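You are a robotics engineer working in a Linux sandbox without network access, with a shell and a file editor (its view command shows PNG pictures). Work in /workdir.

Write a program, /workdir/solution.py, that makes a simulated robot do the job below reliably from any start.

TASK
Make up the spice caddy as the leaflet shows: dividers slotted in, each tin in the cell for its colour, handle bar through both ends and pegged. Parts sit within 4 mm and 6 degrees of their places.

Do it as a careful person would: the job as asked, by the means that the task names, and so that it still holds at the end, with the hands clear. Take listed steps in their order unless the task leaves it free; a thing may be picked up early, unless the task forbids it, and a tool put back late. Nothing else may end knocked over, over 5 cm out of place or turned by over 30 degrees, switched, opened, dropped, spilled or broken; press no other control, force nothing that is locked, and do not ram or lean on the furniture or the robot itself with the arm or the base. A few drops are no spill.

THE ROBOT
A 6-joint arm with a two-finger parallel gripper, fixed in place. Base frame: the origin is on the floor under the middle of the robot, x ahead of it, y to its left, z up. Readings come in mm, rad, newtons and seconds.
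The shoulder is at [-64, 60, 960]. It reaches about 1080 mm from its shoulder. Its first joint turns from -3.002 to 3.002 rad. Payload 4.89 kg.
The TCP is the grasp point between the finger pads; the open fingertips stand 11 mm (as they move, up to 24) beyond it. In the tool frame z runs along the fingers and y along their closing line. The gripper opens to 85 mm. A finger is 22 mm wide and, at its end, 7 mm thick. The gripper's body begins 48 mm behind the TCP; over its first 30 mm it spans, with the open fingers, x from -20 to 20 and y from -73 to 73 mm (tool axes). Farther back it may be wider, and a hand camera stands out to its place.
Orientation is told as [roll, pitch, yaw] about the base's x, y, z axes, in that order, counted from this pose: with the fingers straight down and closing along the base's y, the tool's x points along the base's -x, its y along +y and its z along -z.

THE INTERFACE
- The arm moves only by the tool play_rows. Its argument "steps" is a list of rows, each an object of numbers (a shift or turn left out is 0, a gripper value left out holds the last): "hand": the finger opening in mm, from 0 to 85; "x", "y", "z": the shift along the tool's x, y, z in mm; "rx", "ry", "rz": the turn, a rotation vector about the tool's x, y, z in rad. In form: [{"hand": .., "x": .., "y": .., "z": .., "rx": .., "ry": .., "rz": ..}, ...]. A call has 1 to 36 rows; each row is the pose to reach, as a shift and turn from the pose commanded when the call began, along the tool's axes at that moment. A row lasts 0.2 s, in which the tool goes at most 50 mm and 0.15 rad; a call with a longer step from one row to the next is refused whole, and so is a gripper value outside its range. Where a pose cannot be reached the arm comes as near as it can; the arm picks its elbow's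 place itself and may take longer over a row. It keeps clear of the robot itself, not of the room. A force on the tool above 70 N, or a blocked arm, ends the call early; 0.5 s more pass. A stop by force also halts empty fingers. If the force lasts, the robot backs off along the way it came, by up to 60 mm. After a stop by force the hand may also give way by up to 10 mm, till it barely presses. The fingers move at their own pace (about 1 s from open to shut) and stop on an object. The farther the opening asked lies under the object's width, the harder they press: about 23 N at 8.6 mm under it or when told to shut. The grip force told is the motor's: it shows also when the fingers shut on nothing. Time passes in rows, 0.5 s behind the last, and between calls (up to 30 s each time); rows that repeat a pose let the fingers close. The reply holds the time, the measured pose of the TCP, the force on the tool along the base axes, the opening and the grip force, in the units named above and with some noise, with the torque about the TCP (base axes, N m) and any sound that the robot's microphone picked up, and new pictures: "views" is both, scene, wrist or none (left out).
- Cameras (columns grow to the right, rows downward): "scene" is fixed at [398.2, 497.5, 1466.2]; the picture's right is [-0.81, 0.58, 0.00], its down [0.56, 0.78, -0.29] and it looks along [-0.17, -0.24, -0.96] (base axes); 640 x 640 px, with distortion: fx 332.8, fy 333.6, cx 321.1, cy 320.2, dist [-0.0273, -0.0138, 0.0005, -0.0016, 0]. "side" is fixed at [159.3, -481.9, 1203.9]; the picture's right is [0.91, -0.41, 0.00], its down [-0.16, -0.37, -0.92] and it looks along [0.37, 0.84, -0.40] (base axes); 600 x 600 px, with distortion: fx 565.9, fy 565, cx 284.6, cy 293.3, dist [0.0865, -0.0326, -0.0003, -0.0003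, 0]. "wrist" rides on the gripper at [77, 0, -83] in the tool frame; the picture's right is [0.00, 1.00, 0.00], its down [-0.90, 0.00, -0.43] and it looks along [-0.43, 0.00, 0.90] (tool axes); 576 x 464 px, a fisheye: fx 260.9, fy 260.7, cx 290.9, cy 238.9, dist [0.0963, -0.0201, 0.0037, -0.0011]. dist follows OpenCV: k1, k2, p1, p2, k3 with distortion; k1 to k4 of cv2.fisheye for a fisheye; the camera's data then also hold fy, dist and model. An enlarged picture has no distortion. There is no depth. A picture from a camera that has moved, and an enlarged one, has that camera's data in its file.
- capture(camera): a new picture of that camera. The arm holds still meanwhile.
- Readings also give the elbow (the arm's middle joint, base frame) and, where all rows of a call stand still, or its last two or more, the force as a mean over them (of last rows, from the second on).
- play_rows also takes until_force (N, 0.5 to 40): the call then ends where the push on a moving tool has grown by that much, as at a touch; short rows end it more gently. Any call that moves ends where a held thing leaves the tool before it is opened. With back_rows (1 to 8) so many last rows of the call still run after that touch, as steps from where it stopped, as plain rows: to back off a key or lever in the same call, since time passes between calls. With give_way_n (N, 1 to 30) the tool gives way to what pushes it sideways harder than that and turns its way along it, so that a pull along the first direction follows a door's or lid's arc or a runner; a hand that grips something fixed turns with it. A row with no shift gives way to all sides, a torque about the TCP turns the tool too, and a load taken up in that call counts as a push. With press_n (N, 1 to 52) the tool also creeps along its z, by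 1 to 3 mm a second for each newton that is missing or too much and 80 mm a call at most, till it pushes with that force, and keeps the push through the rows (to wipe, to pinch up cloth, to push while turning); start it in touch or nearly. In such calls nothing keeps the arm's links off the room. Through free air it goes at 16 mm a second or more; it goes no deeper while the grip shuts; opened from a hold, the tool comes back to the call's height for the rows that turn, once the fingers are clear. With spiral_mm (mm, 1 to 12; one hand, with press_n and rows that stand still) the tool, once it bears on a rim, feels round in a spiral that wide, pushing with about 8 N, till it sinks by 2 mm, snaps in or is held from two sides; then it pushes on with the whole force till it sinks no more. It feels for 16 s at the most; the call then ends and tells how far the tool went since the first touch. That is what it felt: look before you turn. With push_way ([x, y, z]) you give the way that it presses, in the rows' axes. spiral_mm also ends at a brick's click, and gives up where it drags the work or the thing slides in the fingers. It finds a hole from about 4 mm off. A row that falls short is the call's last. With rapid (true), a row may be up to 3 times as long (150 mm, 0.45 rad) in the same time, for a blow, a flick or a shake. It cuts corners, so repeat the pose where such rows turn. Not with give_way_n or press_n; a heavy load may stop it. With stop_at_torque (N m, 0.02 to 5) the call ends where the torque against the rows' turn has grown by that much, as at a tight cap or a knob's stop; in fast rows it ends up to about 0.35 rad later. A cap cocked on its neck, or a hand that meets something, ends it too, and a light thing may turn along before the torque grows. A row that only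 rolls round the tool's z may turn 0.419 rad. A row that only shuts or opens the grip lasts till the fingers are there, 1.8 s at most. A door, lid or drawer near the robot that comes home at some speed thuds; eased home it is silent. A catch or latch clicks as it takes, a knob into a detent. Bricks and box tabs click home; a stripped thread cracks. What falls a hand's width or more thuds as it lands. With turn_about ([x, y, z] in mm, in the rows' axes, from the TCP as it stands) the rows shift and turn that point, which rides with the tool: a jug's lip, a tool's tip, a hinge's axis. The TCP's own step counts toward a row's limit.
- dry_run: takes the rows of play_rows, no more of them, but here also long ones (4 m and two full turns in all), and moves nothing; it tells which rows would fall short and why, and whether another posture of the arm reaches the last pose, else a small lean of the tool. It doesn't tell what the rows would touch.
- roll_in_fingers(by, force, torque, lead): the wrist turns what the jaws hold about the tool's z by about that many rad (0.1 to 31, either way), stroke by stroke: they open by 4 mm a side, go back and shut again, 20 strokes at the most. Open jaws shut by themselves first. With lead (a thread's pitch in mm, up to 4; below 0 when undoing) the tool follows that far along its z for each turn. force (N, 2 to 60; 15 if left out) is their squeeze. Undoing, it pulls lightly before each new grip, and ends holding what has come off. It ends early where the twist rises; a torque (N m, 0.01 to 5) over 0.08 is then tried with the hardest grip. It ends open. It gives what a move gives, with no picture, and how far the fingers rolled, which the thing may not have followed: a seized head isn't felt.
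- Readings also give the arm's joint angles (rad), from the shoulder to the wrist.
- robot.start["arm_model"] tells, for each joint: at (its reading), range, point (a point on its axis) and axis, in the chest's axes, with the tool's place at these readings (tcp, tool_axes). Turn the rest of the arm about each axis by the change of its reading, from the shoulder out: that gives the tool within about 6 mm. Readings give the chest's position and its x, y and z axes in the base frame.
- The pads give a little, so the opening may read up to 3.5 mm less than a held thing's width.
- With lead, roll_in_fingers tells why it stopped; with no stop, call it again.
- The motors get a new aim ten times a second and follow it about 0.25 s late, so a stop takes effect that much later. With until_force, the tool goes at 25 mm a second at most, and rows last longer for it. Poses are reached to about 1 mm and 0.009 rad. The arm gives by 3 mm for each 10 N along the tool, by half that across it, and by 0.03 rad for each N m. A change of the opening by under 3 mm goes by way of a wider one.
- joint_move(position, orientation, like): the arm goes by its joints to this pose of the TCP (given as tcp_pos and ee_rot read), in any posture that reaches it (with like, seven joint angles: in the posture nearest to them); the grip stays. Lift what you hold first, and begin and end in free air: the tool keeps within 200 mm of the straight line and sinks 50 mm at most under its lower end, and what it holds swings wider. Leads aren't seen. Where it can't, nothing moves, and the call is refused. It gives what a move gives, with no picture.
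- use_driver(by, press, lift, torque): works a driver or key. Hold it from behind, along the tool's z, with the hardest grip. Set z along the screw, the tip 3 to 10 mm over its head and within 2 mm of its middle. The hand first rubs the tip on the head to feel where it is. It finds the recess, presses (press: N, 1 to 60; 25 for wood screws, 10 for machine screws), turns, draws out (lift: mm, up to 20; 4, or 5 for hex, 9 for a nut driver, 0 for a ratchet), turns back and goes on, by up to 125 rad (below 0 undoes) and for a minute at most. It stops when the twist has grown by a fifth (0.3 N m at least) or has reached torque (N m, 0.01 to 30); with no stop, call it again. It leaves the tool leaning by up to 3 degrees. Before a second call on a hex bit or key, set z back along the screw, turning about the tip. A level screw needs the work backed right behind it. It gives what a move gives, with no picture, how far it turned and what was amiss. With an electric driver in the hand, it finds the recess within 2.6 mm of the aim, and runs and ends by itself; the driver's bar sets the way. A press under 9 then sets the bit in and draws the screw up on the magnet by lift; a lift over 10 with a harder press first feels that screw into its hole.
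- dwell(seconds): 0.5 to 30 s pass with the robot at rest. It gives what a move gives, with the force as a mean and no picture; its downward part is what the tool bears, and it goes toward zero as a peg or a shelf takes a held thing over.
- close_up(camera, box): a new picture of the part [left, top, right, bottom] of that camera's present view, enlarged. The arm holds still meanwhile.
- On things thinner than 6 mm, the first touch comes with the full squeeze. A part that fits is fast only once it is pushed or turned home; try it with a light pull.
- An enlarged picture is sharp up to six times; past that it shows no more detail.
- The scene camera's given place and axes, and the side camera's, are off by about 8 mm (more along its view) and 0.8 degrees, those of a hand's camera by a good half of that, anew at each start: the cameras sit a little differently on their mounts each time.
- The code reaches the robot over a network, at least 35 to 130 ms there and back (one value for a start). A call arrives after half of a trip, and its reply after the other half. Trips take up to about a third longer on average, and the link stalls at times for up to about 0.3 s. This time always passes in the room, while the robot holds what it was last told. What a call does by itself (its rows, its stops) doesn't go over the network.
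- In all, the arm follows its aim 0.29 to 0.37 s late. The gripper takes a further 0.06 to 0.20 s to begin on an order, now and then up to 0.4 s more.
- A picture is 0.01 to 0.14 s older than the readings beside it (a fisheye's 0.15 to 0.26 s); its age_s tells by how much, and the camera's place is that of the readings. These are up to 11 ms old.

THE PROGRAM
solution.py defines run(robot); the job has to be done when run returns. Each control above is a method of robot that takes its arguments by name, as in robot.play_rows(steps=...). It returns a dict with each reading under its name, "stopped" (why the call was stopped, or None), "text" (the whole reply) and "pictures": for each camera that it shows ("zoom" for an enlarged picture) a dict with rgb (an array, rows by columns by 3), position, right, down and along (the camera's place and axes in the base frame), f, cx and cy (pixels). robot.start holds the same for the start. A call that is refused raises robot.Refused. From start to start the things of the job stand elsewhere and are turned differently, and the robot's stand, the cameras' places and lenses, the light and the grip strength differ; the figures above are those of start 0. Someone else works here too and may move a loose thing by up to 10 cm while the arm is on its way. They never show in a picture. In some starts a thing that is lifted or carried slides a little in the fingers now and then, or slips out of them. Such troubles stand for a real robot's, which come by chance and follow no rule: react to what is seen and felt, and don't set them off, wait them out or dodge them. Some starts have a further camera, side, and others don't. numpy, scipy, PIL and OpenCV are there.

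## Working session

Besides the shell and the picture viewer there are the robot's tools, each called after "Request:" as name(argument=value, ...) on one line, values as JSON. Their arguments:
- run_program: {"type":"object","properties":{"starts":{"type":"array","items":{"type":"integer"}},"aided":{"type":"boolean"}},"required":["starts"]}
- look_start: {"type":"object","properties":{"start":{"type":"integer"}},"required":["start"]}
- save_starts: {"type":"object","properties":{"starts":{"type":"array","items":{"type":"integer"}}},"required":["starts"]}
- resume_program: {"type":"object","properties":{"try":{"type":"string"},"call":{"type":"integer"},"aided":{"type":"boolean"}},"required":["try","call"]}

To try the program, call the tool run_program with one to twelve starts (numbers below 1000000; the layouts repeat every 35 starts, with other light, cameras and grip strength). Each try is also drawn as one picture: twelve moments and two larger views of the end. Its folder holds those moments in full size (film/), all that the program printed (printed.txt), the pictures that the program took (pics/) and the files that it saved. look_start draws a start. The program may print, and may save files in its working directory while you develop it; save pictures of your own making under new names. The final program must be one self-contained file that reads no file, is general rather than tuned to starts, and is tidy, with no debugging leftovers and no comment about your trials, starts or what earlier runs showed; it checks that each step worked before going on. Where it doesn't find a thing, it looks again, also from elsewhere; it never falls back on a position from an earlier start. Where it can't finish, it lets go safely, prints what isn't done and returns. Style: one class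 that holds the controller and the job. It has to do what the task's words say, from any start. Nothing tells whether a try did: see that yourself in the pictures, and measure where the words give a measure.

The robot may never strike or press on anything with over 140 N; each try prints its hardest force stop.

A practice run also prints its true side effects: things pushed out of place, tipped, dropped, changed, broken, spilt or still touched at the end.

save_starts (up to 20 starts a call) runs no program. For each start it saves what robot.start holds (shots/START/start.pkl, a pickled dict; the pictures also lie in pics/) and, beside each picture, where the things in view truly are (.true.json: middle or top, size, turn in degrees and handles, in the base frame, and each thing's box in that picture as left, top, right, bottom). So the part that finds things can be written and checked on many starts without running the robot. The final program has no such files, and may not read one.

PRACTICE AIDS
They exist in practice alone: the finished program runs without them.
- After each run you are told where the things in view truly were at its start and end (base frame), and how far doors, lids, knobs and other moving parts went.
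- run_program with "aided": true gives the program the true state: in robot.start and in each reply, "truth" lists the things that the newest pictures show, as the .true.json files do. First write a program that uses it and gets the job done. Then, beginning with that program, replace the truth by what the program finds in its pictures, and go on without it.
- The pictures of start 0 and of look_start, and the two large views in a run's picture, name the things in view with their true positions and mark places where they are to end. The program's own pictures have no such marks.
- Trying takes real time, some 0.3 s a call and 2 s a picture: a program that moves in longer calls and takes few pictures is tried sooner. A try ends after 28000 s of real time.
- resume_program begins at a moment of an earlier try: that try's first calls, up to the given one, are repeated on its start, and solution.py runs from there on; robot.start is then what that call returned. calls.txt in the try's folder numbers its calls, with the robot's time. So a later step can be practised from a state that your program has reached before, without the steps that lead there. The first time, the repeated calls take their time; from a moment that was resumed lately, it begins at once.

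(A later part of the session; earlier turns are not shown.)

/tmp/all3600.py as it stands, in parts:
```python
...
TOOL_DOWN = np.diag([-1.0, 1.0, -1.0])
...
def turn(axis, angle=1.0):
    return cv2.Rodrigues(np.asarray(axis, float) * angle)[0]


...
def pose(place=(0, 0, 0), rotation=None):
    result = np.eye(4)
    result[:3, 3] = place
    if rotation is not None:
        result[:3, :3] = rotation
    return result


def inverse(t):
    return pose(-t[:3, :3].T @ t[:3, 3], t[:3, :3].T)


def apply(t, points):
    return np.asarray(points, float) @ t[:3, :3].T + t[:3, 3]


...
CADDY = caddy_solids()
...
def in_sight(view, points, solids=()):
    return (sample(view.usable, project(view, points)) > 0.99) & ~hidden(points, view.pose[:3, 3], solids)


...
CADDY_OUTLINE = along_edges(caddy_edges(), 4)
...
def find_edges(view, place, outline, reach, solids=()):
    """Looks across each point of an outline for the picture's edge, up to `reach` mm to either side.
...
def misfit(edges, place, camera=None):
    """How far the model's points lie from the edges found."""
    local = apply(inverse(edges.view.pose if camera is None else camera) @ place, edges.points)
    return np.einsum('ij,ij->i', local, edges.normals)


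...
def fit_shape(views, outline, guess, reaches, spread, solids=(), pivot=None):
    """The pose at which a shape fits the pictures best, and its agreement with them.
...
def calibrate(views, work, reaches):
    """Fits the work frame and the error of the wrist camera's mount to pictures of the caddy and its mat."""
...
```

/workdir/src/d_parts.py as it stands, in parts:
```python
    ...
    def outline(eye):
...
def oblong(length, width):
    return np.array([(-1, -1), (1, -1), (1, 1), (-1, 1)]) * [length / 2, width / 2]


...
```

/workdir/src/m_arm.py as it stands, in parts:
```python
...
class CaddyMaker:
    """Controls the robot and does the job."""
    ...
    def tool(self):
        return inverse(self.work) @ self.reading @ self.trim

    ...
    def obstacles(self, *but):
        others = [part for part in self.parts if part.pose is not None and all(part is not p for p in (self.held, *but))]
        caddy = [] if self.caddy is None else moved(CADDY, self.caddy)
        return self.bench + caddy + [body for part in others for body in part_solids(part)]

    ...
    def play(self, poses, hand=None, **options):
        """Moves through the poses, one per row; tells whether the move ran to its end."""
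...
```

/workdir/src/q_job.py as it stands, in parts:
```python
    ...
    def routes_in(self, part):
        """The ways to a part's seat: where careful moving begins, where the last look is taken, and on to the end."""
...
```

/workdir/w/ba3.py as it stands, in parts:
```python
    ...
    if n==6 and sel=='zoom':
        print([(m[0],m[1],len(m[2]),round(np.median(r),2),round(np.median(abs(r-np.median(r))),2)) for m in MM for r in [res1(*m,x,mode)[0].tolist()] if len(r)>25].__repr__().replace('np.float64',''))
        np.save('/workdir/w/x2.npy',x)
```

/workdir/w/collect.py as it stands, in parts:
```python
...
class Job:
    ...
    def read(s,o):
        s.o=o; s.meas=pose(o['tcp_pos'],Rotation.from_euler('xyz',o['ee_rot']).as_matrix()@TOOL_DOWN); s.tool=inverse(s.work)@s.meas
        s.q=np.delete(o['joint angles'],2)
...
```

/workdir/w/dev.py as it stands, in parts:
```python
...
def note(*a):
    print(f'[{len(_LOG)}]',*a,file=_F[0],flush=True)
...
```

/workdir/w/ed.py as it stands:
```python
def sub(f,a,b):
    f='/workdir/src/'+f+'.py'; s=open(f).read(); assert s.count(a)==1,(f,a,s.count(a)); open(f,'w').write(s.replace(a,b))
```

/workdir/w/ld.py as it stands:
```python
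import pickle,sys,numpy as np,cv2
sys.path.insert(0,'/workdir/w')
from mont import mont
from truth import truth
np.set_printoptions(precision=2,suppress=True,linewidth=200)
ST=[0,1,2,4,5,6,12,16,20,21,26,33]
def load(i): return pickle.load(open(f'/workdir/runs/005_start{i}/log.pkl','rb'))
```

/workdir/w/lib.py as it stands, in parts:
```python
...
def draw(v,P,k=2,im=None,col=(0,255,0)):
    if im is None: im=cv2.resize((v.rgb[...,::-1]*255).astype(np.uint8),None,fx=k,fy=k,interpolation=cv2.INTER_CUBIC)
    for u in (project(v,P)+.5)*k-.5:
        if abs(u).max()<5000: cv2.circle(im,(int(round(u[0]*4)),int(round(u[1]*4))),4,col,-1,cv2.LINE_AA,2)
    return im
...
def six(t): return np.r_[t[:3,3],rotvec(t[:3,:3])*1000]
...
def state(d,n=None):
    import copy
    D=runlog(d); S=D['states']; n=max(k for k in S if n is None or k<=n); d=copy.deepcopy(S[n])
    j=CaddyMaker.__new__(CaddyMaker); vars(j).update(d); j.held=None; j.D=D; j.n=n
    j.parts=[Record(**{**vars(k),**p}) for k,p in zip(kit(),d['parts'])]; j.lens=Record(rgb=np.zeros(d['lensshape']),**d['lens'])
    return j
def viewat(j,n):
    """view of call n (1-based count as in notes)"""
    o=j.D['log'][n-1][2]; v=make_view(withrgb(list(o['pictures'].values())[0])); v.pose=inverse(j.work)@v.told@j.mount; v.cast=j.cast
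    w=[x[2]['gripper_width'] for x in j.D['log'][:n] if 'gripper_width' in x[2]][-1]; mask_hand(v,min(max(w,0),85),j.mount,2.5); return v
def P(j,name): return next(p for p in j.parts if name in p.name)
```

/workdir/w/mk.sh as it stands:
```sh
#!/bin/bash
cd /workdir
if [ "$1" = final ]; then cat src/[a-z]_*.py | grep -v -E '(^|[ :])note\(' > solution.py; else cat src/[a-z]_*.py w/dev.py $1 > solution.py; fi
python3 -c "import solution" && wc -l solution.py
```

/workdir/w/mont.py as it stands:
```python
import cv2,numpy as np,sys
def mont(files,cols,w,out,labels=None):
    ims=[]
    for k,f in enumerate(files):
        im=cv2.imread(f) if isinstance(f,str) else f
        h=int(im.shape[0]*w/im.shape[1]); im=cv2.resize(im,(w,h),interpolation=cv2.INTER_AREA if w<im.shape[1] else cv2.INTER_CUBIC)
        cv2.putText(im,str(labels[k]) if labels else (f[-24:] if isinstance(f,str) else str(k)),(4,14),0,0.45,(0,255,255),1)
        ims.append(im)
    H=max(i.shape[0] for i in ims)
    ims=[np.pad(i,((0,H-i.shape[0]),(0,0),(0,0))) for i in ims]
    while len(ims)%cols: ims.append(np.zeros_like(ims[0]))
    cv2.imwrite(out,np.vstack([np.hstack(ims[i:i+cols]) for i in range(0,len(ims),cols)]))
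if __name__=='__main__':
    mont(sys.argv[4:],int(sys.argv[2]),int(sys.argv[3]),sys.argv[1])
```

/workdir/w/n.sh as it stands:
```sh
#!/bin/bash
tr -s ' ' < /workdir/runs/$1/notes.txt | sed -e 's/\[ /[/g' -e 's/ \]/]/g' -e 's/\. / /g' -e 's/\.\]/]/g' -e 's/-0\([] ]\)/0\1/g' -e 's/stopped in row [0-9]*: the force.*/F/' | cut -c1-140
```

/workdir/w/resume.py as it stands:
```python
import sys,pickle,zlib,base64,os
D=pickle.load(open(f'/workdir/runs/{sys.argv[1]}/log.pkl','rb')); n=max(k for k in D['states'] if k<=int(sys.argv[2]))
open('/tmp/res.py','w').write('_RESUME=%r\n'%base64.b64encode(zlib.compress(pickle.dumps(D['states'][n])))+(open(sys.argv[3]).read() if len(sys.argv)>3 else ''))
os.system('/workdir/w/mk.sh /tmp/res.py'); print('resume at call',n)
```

```bash
cd /workdir/w; cat > sm.py <<'EOF'
import sys,re,glob
for d in sorted(glob.glob(f'/workdir/runs/{sys.argv[1]}*')):
    L=open(d+'/notes.txt').read().split('\n'); last={}
    for l in L:
        m=re.match(r'\[\d+\] seated\? (.*?) \[(.*?)\] \[(.*?)\]',l)
        if m: last[m[1]]=(sum(float(x)**2 for x in m[2].split())**.5,sum(float(x)**2 for x in m[3].split())**.5)
    w=sorted(last.items(),key=lambda k:-k[1][0])[:2]
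    print(d.split('/')[-1],len(last),'worst',[(k,round(v[0],1)) for k,v in w],'ang',round(max([v[1] for v in last.values()]+[0]),1))
    for l in L:
        if 'TROUBLE' in l: print('   ',l.replace('TROUBLE ','')[:70])
EOF
python3 sm.py 016; cat > t17.py <<'EOF'
from lib import *
import sys
for d in sys.argv[1:]:
    j=state(d); t0=None
    for n,(nm,kw,o) in enumerate(j.D['log']):
        if nm!='play_rows': continue
        j.reply=o
        if 'x' not in kw['steps'][0] and o['grip_force']>10: t0=o['time']; p0=j.tool[:3,3]
        if 'left the' in str(o['stopped']): print(d,n+1,round(o['time']-t0,1),j.tool[:3,3]-p0,o['stopped'][:17],len(kw['steps']),o['gripper_width'],o.get('sounds'),[l for l in o['text'].split('\n') if 'ound' in l or 'hear' in l])
EOF
python3 t17.py 012_start2 016_start2 016_start7; for d in 016_start2 016_start7; do ./n.sh $d | grep 'in hand' | awk '$(NF-1)!=$(NF-2)'; done
```

```text
016_start2 17 worst [('long divider', 1.9), ('green tin', 1.8)] ang 0.6
    [70] short divider 2 it slipped out of the fingers
    [79] short divider 2 it slipped out of the fingers
    [80] short divider 2 a move was stopped: stopped in row 1: the held th
    [102] short divider 3 it slipped out of the fingers
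    [119] short divider 4 no way to take it was found
016_start35 15 worst [('white tin', 1.6), ('purple tin', 1.6)] ang 0.9
    [295] handle bar no way to take it was found
    [308] right peg it is not where it was put
016_start38 8 worst [('short divider 4', 4.5), ('pink tin', 2.4)] ang 1.2
    [285] white tin it does not go in
016_start43 18 worst [('long divider', 2.2), ('yellow tin', 1.8)] ang 0.9
016_start44 18 worst [('pink tin', 2.0), ('orange tin', 1.8)] ang 0.6
016_start45 18 worst [('purple tin', 1.9), ('orange tin', 1.8)] ang 0.9
016_start7 18 worst [('left peg', 5.4), ('short divider 4', 2.6)] ang 1.1
    [109] long divider it slipped out of the fingers
    [110] long divider a move was stopped: stopped in row 1: the held thin
    [145] green tin it slipped out of the fingers
    [146] green tin a move was stopped: stopped in row 1: the held thing l
    [156] green tin the fingers did not close on it
    [165] green tin it slipped out of the fingers
    [214] blue tin it slipped out of the fingers
    [350] left peg it slipped out of the fingers
    [368] left peg no way to take it was found
012_start2 85 2.4 [ 0.1 -0.  40.2] stopped in row 6: 6 0.1 None []
012_start2 108 2.3 [-0.8  1.  39.5] stopped in row 5: 5 0.1 None []
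016_start2 70 2.8 [ 0.3 -1.1 44.7] stopped in row 3: 15 0.0 None []
016_start2 80 2.6 [-0.2  0.5 40. ] stopped in row 1: 11 0.2 None []
016_start2 102 2.1 [-0.3  0.1 40.2] stopped in row 5: 5 0.0 None []
016_start7 110 2.5 [ 0.  -0.2 39.3] stopped in row 1: 12 0.1 None []
016_start7 146 2.4 [ 0.1 -0.2 39.5] stopped in row 1: 11 32.0 None []
016_start7 165 2.2 [ 0.2 -0.1 39.3] stopped in row 5: 5 31.8 None []
016_start7 214 4.0 [ -5.1  16.  252.2] stopped in row 9: 22 31.6 None ['heard: thud']
016_start7 350 4.2 [-58.5 -29.2 231.1] stopped in row 9: 15 1.0 None []
[206] in hand blue tin [0.6 0.2 0.4 0 -1.8 0] 0.4 0.74 43.5
[271] in hand teal tin [-0.4 0.2 2.2 -0.1 20.3 0.1] 0.67 0.91 43.5
[59] in hand short divider 1 [-1.3 -0.1 -0.7 0.4 15.5 0.2] 0.76 0.83 4.8
[135] in hand black tin [1.1 -0.3 -1.1 0.1 -10.4 0] 0.78 0.89 43.3
[226] in hand blue tin [-0.9 0.1 1 0.3 3.2 -0.6] 0.68 0.77 81.4
[239] in hand blue tin [0.3 -0.1 0.6 0.1 5.1 0.2] 0.81 0.89 43.4
[265] in hand yellow tin [1.2 -0.5 -1.4 0.7 -10.6 -0.2] 0.75 0.88 44.1
[304] in hand teal tin [0.9 0 3.4 0 6.5 0] 0.45 0.88 43.4
[362] in hand left peg [1.3 -0.2 -2.6 0.2 -4.6 -0.2] 0.73 0.8 13.4
```

```bash
cd /workdir/w; ./n.sh 016_start7 | awk -F'[][]' '$2>349' | cut -c1-100; echo; ./n.sh 016_start38 | grep -E 'caddy|plan|seated|False' | awk -F'[][]' '$2>88' | cut -c1-90| head -42; ./n.sh 016_start35 | grep -E 'found (handle|right|left)'
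```

```text
[350] TROUBLE left peg it slipped out of the fingers
[354] found left peg [190.8 275.7 21] [0 0 1] 0.91 0.14 1
[354] plan left peg 11.9 hold [-3.4 0 17.7 0 -440 0] 30 to [2.1 170.8 155.8]
[356] measure left peg [0 0.2 0.2] [0 0.3 0.3] 0.84
[358] grasp left peg [0.2 -1.4 0.8 0.7 0.9 2.5] 13.4 [0.8 0 0.3]
[361] guide [0.3 0.3 -0.5 -1.8 4.5 -0.9] [-0.5 -0.7 -0.2] True
[362] in hand left peg [1.3 -0.2 -2.6 0.2 -4.6 -0.2] 0.73 0.8 13.4
[363] caddy [-0.2 0.5 -0.3 0 0 2] 0.88
[364] guide [-0.5 -0.6 3.6 -2.1 1.5 0.2] [0.2 0.1 0.6] False
[365] guide [-0.4 -0.3 4.2 -1.2 1.5 0.6] [-0.6 0.2 1.6] False
[368] measure left peg [0.4 -3.2 -0.6] [0.5 2 0] 0.74
[368] seated? left peg [1.2 -3.8 3.6] [0 0.1]
[368] seated? left peg [1.2 -3.8 3.6] [0 0.1]
[368] TROUBLE left peg no way to take it was found

[90] seated? short divider 3 [-0.4 0.1 0.6] [-0.3 0.6]
[90] plan short divider 4 11.4 hold [-33.6 0 21.1 0 -560 0] 21 to [0 87 35.5]
[99] caddy [1 0.2 -0.7 0 0 1.2] 0.71
[100] guide [3.3 0.9 39.3 -2.3 42.3 0.9] [-0.3 0.6 0.5] False
[101] guide [3.3 0.9 39 -3.2 44.3 -0.6] [-1 0.1 1.2] False
[104] caddy [1.5 0.3 -0.9 0 0 1.1] 0.72
[105] guide [1.1 0.5 10.5 -3.7 -49.7 0.1] [-3.2 0.8 0.8] False
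[106] guide [2 0.4 9.3 -2.9 -47.7 -1.3] [-2.6 2 -1.8] False
[109] caddy [3.2 0.8 -0.8 0 0 -11.9] 0.71
[110] guide [1.5 0.7 8.1 -5.7 -37.7 -4.4] [-5.6 -2.3 1.9] False
[111] guide [1.7 0.7 8 -5.7 -39.7 -4.4] [-5 -2.4 1.9] False
[114] caddy [4.4 1.4 -0.5 0 0 -20] 0.69
[115] guide [1.3 0.5 6.4 -3.4 -34.4 0.1] [-6.3 -0.7 1.8] False
[116] guide [1.3 0.6 6.4 -3.4 -34.4 0.1] [-5.6 0 2.1] False
[119] seated? short divider 4 [1.8 -0.1 6.3] [-4.2 0.1]
[119] seated? short divider 4 [1.8 -0.1 6.3] [-4.2 0.1]
[119] plan short divider 4 7.3 hold [-33.6 0 21.1 0 -560 0] 21 to [6.1 88.4 35.5]
[128] caddy [6.1 1.5 -0.7 0 0 -30.3] 0.79
[129] guide [0.5 0.3 5.1 -1.3 -14.3 -0.4] [-0.3 0.1 1.3] False
[130] guide [0.4 0.2 5 3.7 -16.4 -1.2] [0.2 -0.2 1.2] False
[133] seated? short divider 4 [-1.7 0.2 4.1] [-1.6 0.3]
[133] seated? short divider 4 [-1.7 0.2 4.1] [-1.6 0.3]
[133] plan short divider 4 7.0 hold [-33.6 0 21.1 0 -560 0] 21 to [8.7 88.5 35.3]
[142] caddy [5.9 1.7 -0.9 0 0 -32] 0.88
[143] guide [-0.7 -0.5 3.9 0.5 -7.1 2.2] [-2.8 0.1 1.8] False
[144] guide [-0.7 -0.5 3.9 -0.3 -7.1 0.6] [-0.7 0.2 1.1] False
[147] seated? short divider 4 [-1.9 -0.3 3.5] [-0.7 0.7]
[147] seated? short divider 4 [-1.9 -0.3 3.5] [-0.7 0.7]
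[147] plan short divider 4 7.8 hold [-33.6 0 21.1 0 -560 0] 21 to [8.7 88.7 35.1]
[156] caddy [6.5 1.8 -0.8 0 0 -32] 0.7
[157] guide [-0.7 0.1 4.5 1.3 -4.7 2.1] [0 0.1 1.2] False
[158] guide [-0.8 0.1 4.5 1.3 -4.7 0.1] [0.1 0.3 1.1] False
[161] seated? short divider 4 [-1.8 0.2 4] [-1.4 0.3]
[161] seated? short divider 4 [-1.8 0.2 4] [-1.4 0.3]
[161] plan short divider 4 7.1 hold [-33.6 0 21.1 0 -560 0] 21 to [9.3 88.7 35.2]
[170] caddy [6.4 2 -0.8 0 0 -32.5] 0.66
[171] guide [-1.1 0 4.5 3.6 -10.1 -0.8] [0 0.3 0.7] False
[172] guide [-0.8 0.2 4.3 2.7 -4.1 -1.3] [-0.4 -0.8 0] False
[175] seated? short divider 4 [-1.6 -0.1 3.9] [-1.4 0.8]
[175] seated? short divider 4 [-1.6 -0.1 3.9] [-1.4 0.8]
[175] plan short divider 4 7.6 hold [-33.6 0 21.1 0 -560 0] 21 to [9.3 88.9 35.2]
[184] caddy [6.7 2.1 -0.8 0 0 -33.5] 0.7
[51] found right peg [-48.1 -322 32.1] [0 0 1] 0.9 0.03 2
[51] found left peg [161.9 234.1 21.2] [0 0 1] 0.86 0.1 2
[295] found handle bar [-220.4 -11 -1.9] [0 0 1] 0.94 0.08 1
```

```bash
cd /workdir/w; ./n.sh 016_start38 | awk -F'[][]' '($2>90 && $2<110) || /calib/' | grep -v -E 'caddy|False' | cut -c1-100; cat > t18.py <<'EOF'
from lib import *
from mont import mont
j=state('016_start38',90); ims=[]
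for n in (92,98,103):
    ims.append(j.D['log'][n-1][2]['pictures']['zoom']['file'])
v=viewat(j,99); Pn=CADDY_OUTLINE[:,:3]; ims.append(draw(v,Pn[in_sight(v,Pn,CADDY)],2))
mont(ims,2,560,'m.png')
for n in (97,100,105): j.reply=j.D['log'][n-1][2]; print(six(j.tool@pose(rotation=TOOL_DOWN)),j.joints)
EOF
python3 t18.py
```

```text
[51] calib [659.1 429.4 748.6 -0.3 -0.2 -0.1] [3.9 1.6 4.7 4.3 -11.5 4.6] 0.83
[92] measure short divider 4 [0.3 -0.2 -0.1] [-3 0.2 -1] 0.77
[94] grasp short divider 4 [-0.1 0.4 -0.6 1.5 2.4 3.2] 5.1 [-0.9 -0.1 2.2]
[97] guide [0.3 -0.8 1.3 2.3 -1 1.7] [1.9 0.9 0.3] True
[98] in hand short divider 4 [0 -0.1 0 -0.5 0 -0.8] 0.7 0.7 5.1
[103] in hand short divider 4 [4.3 -0.1 0.8 -0.4 45.9 -1.6] 0.66 0.82 5.1
[108] in hand short divider 4 [0 -0.1 0 1 0 1] 0.8 0.8 5.1
[ -31.8   85.8  106.4    4.4 -492.     1.9] [0.7 0.7 1.5 2.7 1.9 0.6]
[ -28.1   87.7   97.9   -0.9 -518.     2.4] [0.7 0.7 1.5 2.7 1.9 0.6]
[ -28.7   87.8   68.9   -2.2 -657.    -0.1] [0.7 0.8 1.6 3.  2.  0.6]
```

View /workdir/w/m.png

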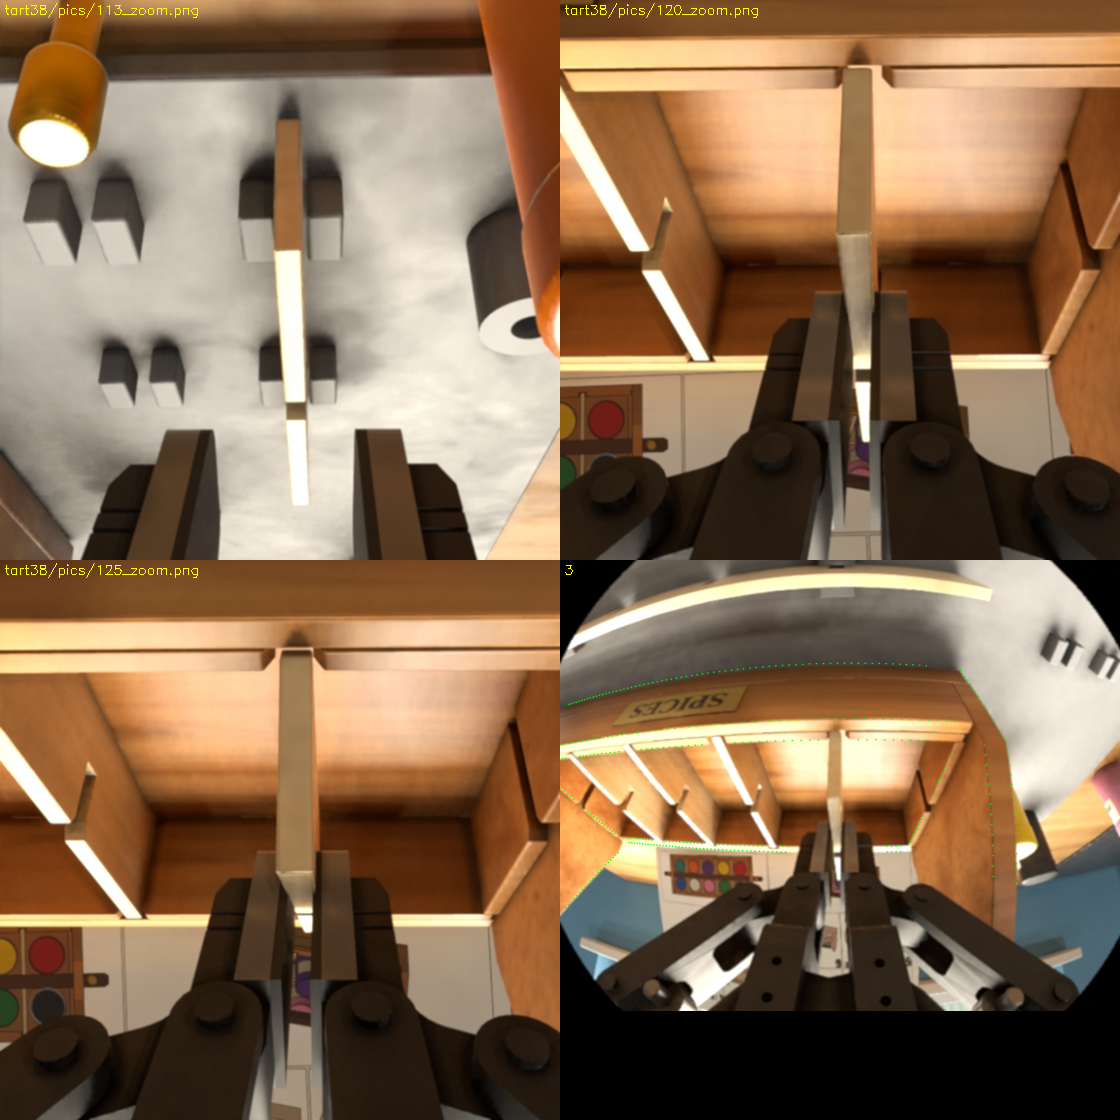

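```bash
cd /workdir/w; cat > t18.py <<'EOF'
from lib import *
j=state('016_start38',90); p=j.parts[3]
j.reply=j.D['log'][93][2]; ih=inverse(j.tool)@pose((-130,268,18)); print(six(j.tool@pose(rotation=TOOL_DOWN)))
for n in (96,97,100,101,102,105,106): 
    j.reply=o=j.D['log'][n-1][2]; print(n,six(j.tool@ih),o['time'],str(o['stopped'])[:17],len(j.D['log'][n-1][1]['steps']),o['force'],o['moment'])
print(j.D['log'][99][2]['text'].split('\n')[-2:])
for n in (98,103,108):
    j.reply=j.D['log'][n-2][2]; v=viewat(j,n); t=j.tool; R=[]
    for a in np.arange(-.4,.41,.1):
      for dz in (-6,0,6):
        g=t@pose(14*Z)@pose((0,0,dz),turn(Y,a))@pose(-14*Z)@ih
        R.append(fit_shape([v],p.shape.outline,g,(5,4,3,2,1,.7),[5,.5,5,.002,.1,.003],[],t@pose(12*Z)))
    R.sort(key=lambda r:-r[1])
    for r in R[:2]: print(n,six(r[0]),round(r[1],2))
EOF
python3 t18.py
```

```text
[-162.8  268.    39.8    7.2 -559.    -7. ]
96 [  0.9  85.9 106.2  -6.8  -2.    2.8] 219.6 None 18 [-0.4, -0.5, -0.2] [0.0, -0.01, -0.01]
97 [-0.5 85.9 82.5 -5.  67.   8. ] 221.4 None 5 [1.9, 0.9, 0.3] [0.04, -0.05, 0.02]
100 [  3.8  87.7  74.8 -10.2  41.    6.9] 223.9 stopped in row 8: 13 [-0.3, 0.6, 0.5] [0.01, -0.05, 0.02]
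101 [  3.9  87.7  74.6 -11.   43.    5.4] 225.2 stopped in row 4: 11 [-1.0, 0.1, 1.2] [-0.01, 0.04, 0.03]
102 [  4.2  87.7  75.4 -10.2 -13.    4.6] 226.6 stopped in row 3: 6 [3.1, -0.6, 2.1] [-0.01, -0.1, -0.02]
105 [  6.1  87.7  50.5 -11.  -98.    3.5] 230.7 stopped in row 14 14 [-3.2, 0.8, 0.8] [0.03, -0.05, -0.03]
106 [  7.   87.6  49.3 -10.3 -96.    2.1] 232.0 stopped in row 2: 2 [-2.6, 2.0, -1.8] [0.07, 0.0, -0.03]
['chest axes: [[1.0, 0.0, 0.0], [0.0, 1.0, 0.0], [0.0, 0.0, 1.0]]', "stopped in row 8: the force on the tool changed by as much as was asked; the commanded pose now lies on the row's line, as far along as the tool got"]
98 [  -2.4   86.5   85.1   -4.8 -169.6    6.7] 0.79
98 [  -1.2   86.5   80.7   -4.7 -118.1    7.2] 0.78
103 [  1.5  88.   64.   -9.6 143.5   5.8] 0.83
103 [ 1.8 88.  66.6 -9.9 90.   6.3] 0.83
108 [  5.7  88.5  80.2  -8.4 -32.2   5.4] 0.85
108 [ 6.5 88.6 81.5 -7.9 55.2  5.9] 0.79
```

```bash
cd /workdir/w; cat > x1.py <<'EOF'
def _x(self):
    p=self.parts[3]; self.held=p
    t0=pose((-162.8,268,39.8),turn([.0072,-.559,-.007])@TOOL_DOWN); self.in_hand=inverse(t0)@pose((-130,268,18))
    self.caddy=pose((1,.2,-.7))
    def rep():
        o=self.robot.capture(camera='wrist'); t=max((t for t in o['truth'] if 'short' in t['name']),key=lambda t:t['centre'][2])
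        note(six(self.tool@self.in_hand),self.force,np.array(self.reply['moment'])*1000,np.array(t['centre'])-[660,430,750],t['tilt'])
    rep()
    for r in self.routes_in(p)[0][2:7]:
        self.play([r@inverse(self.in_hand)]*2); rep()
CaddyMaker.make_up=_x
EOF
python3 resume.py 016_start38 99 x1.py
```

```text
1411 solution.py
resume at call 90
```

Request:
resume_program(try="016_start38", call=99, aided=true)

```text
start 38: the program ran to its end; ended at 228 s after 11 calls; force stops 0; side effects: sc cross1 is still touched; picture: runs/017_start38/film.png
truly, at the start (base frame, mm): short divider middle [530.0, 652.0, 768.0], turned 0.0 degrees; short divider middle [530.0, 698.0, 768.0], turned 0.0 degrees; short divider middle [530.0, 208.0, 768.0], turned 0.0 degrees; short divider middle [530.0, 162.0, 768.0], turned 0.0 degrees; long divider middle [540.0, 430.0, 768.0], turned -90.0 degrees; black spice tin middle [772.0, 739.0, 790.0], turned 69.0 degrees; green spice tin middle [639.0, 101.0, 790.0], turned 2.0 degrees; pink spice tin middle [691.0, 835.0, 780.0], turned 69.0 degrees; white spice tin middle [557.0, 103.0, 790.0], turned -18.0 degrees; blue spice tin middle [770.0, 1.0, 761.0], turned -176.0 degrees; red spice tin middle [693.0, 163.0, 790.0], turned -168.0 degrees; yellow spice tin middle [686.0, 641.0, 790.0], turned 102.0 degrees; purple spice tin middle [576.0, 35.0, 780.0], turned 162.0 degrees; orange spice tin middle [437.0, 752.0, 780.0], turned 119.0 degrees; teal spice tin middle [615.0, 823.0, 780.0], turned -159.0 degrees; handle bar middle [488.0, 430.0, 768.0], turned -90.0 degrees
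truly, at the end (base frame, mm): short divider middle [659.0, 459.0, 786.0], turned 0.0 degrees; short divider middle [659.0, 518.0, 805.0], turned 0.0 degrees; short divider middle [659.0, 401.0, 786.0], turned 0.0 degrees; short divider middle [661.0, 343.0, 786.0], turned 0.0 degrees; long divider middle [540.0, 430.0, 768.0], turned -90.0 degrees; black spice tin middle [772.0, 739.0, 790.0], turned 69.0 degrees; green spice tin middle [639.0, 101.0, 790.0], turned 2.0 degrees; pink spice tin middle [691.0, 835.0, 780.0], turned 69.0 degrees; white spice tin middle [557.0, 103.0, 790.0], turned -18.0 degrees; blue spice tin middle [770.0, 1.0, 761.0], turned -176.0 degrees; red spice tin middle [693.0, 163.0, 790.0], turned -168.0 degrees; yellow spice tin middle [686.0, 641.0, 790.0], turned 102.0 degrees; purple spice tin middle [576.0, 35.0, 780.0], turned 162.0 degrees; orange spice tin middle [437.0, 752.0, 780.0], turned 119.0 degrees; teal spice tin middle [615.0, 823.0, 780.0], turned -159.0 degrees; handle bar middle [488.0, 430.0, 768.0], turned -90.0 degrees
calls 11 real 18 cpu 1
```

```bash
cd /workdir; w/n.sh $(ls -t runs | head -1) | head -20
```

```text
[1] [-0.6 85.8 82.3 -4.9 66 8] [2.4 1.2 0.8] [0 -60 20] [-2 86 67] 4
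[3] [3.5 87.2 74.2 -2 59 -2.5] [11.3 -1.9 7.8] [-130 -190 100] [-1 87 56] 14
[5] [3.6 87.6 74 -0.3 63 -0.5] [1.5 -1.6 10.3] [-110 -130 60] [-1 87 56] 14
[7] [3.6 87.6 74 -0.2 64 -2.5] [2.6 -2 8.8] [-60 -130 80] [-1 88 56] 14
[9] [3.7 87.9 73.8 -2.6 -9 -2.6] [3.5 -3.1 17.1] [-140 -220 50] [-1 88 55] 14
[11] [2.9 87.7 70.5 -2.6 -15 -2.6] [5.1 -2.8 17] [-120 -250 90] [-1 88 55] 14
```

```bash
cd /workdir/w; python3 - <<'EOF'
from ed import sub
sub('d_parts',"""    segments += [((x, y - 0.3, 18), (x, y + 0.3, 18)) for x in (-size[0] / 2, size[0] / 2) for y in (-0.6, 0, 0.6)]
""","""    crossings = [*oblong(size[0], 36), *((x + dx, side * 18) for x in notches for dx in (-5.2, 5.2))]
    segments += [((x, y - 0.1, z), (x, y + 0.1, z)) for x, z in crossings for y in np.linspace(-1.4, 1.4, 5)]
""")
EOF
cat > t19.py <<'EOF'
from lib import *
import re,sys
def cases(ds,kinds):
  for d in ds:
    L=open(f'/workdir/runs/{d}/notes.txt').read().split('\n'); first=False
    for l in L:
        m=re.match(r'\[(\d+)\] plan (.*?) [\d.]+ hold \[(.*?)\]',l)
        if m: n0=int(m[1]); h=np.array(m[3].split(),float); way=pose(h[:3],turn(h[3:]/1000)@TOOL_DOWN)
        m=re.match(r'\[(\d+)\] grasp (.*?) \[(.*?)\]',l)
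        if m: g=np.array(m[3].split(),float); ih=pose(-g[:3]*[1,0,1])@inverse(way); ng=int(m[1]); first=True
        m=re.match(r'\[(\d+)\] in hand (.*?) \[',l)
        if m and first and any(k in m[2] for k in kinds):
            first=False; j=state(d,n0); n=int(m[1]); p=P(j,m[2]); j.reply=j.D['log'][ng-1][2]; sag=-j.tool[2,:3]
            j.reply=j.D['log'][n-2][2]; j.held=p; yield d,n,j,p,viewat(j,n),ih,sag
def closeness(v,shape,place,S):
    e=find_edges(v,place,shape.outline(apply(inverse(place),v.pose[:3,3])),0.8,S); return np.exp(-(misfit(e,place)/e.blur/2)**2).sum()/(e.tried+8)
if __name__=='__main__':
  for d,n,j,p,v,ih,sag in cases([x.split('/')[-1] for x in sorted(glob.glob('../runs/016*'))],sys.argv[1:]):
    t=j.tool; S=j.obstacles(); sc=[]
    for s in range(-2,21,2):
        pl,f=fit_shape([v],p.shape.outline,t@pose(s*sag)@ih,(1.5,1,.7),[.3,.5,.3,.002,.003,.004],S,t@pose(12*Z)); sc.append(closeness(v,p.shape,pl,S))
    print(d[9:],n,p.name[:5],round(np.arcsin(sag[0]),1),2*np.argmax(sc)-2,' '.join('%d'%(100*x) for x in sc[1::2]),round(max(sc)-sc[1],2))
EOF
python3 t19.py divider bar
```

```text
2 59 short -0.7 2 64 63 63 44 35 33 0.11
2 92 short -0.0 4 80 81 69 54 42 37 0.01
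2 114 short -0.0 2 80 80 65 51 37 33 0.03
2 127 long  -0.0 -2 85 73 54 43 43 44 0.01
2 284 handl -0.0 2 75 65 42 41 43 42 0.05
35 59 short -0.7 2 70 62 62 48 37 31 0.01
35 72 short 0.0 6 77 75 73 58 41 38 0.03
35 85 short -0.0 -2 78 77 65 56 44 43 0.03
35 99 short -0.7 0 79 63 58 46 35 31 0.0
35 112 long  0.0 0 84 79 61 44 44 44 0.0
38 59 short 0.7 0 70 60 62 47 44 38 0.0
38 72 short -0.0 -2 50 49 45 37 33 29 0.13
38 85 short 0.0 -2 58 55 46 35 24 22 0.02
38 98 short 0.6 16 42 51 61 57 78 59 0.36
38 127 short 0.7 0 68 48 41 34 32 31 0.0
38 141 short 0.6 -2 53 42 36 32 28 26 0.14
38 155 short 0.6 -2 49 42 37 40 30 28 0.2
38 169 short 0.6 -2 46 44 39 34 30 31 0.23
38 183 short 0.6 -2 51 47 41 43 34 32 0.18
38 197 short 0.6 -2 50 43 35 35 27 28 0.18
38 211 long  0.0 10 53 63 69 69 61 47 0.17
43 59 short 0.7 0 68 64 50 39 48 33 0.0
43 72 short 0.0 -2 64 52 41 35 31 35 0.09
43 85 short -0.0 2 85 82 71 62 49 38 0.0
43 98 short 0.4 -2 41 38 40 35 32 36 0.26
43 111 long  0.0 0 83 72 54 37 43 46 0.0
43 254 handl 0.0 0 81 50 42 42 42 42 0.0
44 59 short 0.7 -2 49 43 41 34 38 36 0.05
44 72 short 0.0 0 83 69 57 38 38 42 0.0
44 85 short -0.0 2 84 82 67 54 43 44 0.02
44 98 short 0.4 -2 47 41 42 42 37 38 0.26
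44 111 long  0.0 2 84 86 72 54 44 43 0.02
44 280 handl 0.0 0 84 51 42 42 43 43 0.0
45 59 short -0.7 2 74 65 64 52 35 31 0.02
45 72 short 0.0 2 77 75 59 47 39 34 0.02
45 85 short 0.0 0 84 75 64 43 35 36 0.0
45 98 short -0.7 2 63 60 58 48 34 27 0.1
45 111 long  -0.0 -2 82 67 47 43 44 44 0.02
45 279 handl -0.0 0 77 48 39 40 42 42 0.0
7 59 short 0.7 -2 73 58 41 30 26 16 0.07
7 72 short 0.0 0 75 62 54 51 48 49 0.0
7 85 short 0.0 0 82 80 58 52 49 49 0.0
7 98 short 0.7 0 70 61 53 38 32 33 0.0
7 122 long  0.0 2 60 60 51 40 37 37 0.01
7 317 handl -0.0 2 0 43 28 29 27 35 0.69
```

```bash
cd /workdir/w; cat > t20.py <<'EOF'
from lib import *
for d in ('016_start38','016_start7','016_start43','016_start44'):
    j=state(d,51); N=[n+1 for n,(nm,kw,o) in enumerate(j.D['log']) if o['pictures']]
    far=[viewat(j,n) for n in N if n<=51]; near=[viewat(j,n) for n in N if 51<n<=100 and j.D['log'][n-1][0]=='capture']
    print(d,six(j.work),six(j.mount),[round(fit_shape([v],lambda e:CADDY_OUTLINE,pose(),(2,1),[0]*6,CADDY)[1],2) for v in near])
    w,m,f=calibrate(far+near,j.work,(14,10,7,5,3,2,1.5,1,1))
    print('         ',six(w),six(m),[round(fit_shape([v],lambda e:CADDY_OUTLINE,pose(),(2,1),[0]*6,CADDY)[1],2) for v in near])
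EOF
python3 t20.py | sed 's/np.float64//g'
```

```text
016_start38 [659.1 429.4 748.6  -0.3  -0.2  -0.1] [  3.9   1.6   4.7   4.3 -11.5   4.6] [(0.71), (0.93), (0.73), (0.69)]
          [659.1 429.4 748.6  -0.3  -0.1   0. ] [  3.9   1.5   4.5   3.8 -11.6   4.6] [(0.73), (0.92), (0.7), (0.71)]
016_start7 [561.1 429.9 748.4  -0.9  -1.1  -0.3] [-6.8  3.8  1.   9.4  0.7  2.6] [(0.75), (0.8), (0.7), (0.75)]
          [561.1 429.9 748.5  -0.7  -0.7  -0.3] [-6.9  4.2  1.  10.2  0.9  2.6] [(0.75), (0.86), (0.72), (0.78)]
016_start43 [ 761.  -170.3  748.1   -0.3    0.1   -1.2] [ 0.4  2.4 -1.2 -9.  -1.9  0.2] [(0.61), (0.74), (0.7), (0.69)]
          [ 760.9 -170.4  748.1   -0.5    0.9   -1.3] [ 0.6  2.8 -1.1 -8.1 -2.6  0.3] [(0.72), (0.87), (0.81), (0.72)]
016_start44 [711.2 329.2 748.8  -0.9  -2.2  -0.1] [-1.9  0.8 -5.6  0.1  6.8  6.7] [(0.69), (0.84), (0.64), (0.7)]
          [711.1 329.2 748.9  -0.6  -1.8   0.1] [-2.1  1.1 -5.4  1.   7.4  6.9] [(0.7), (0.92), (0.77), (0.74)]
```

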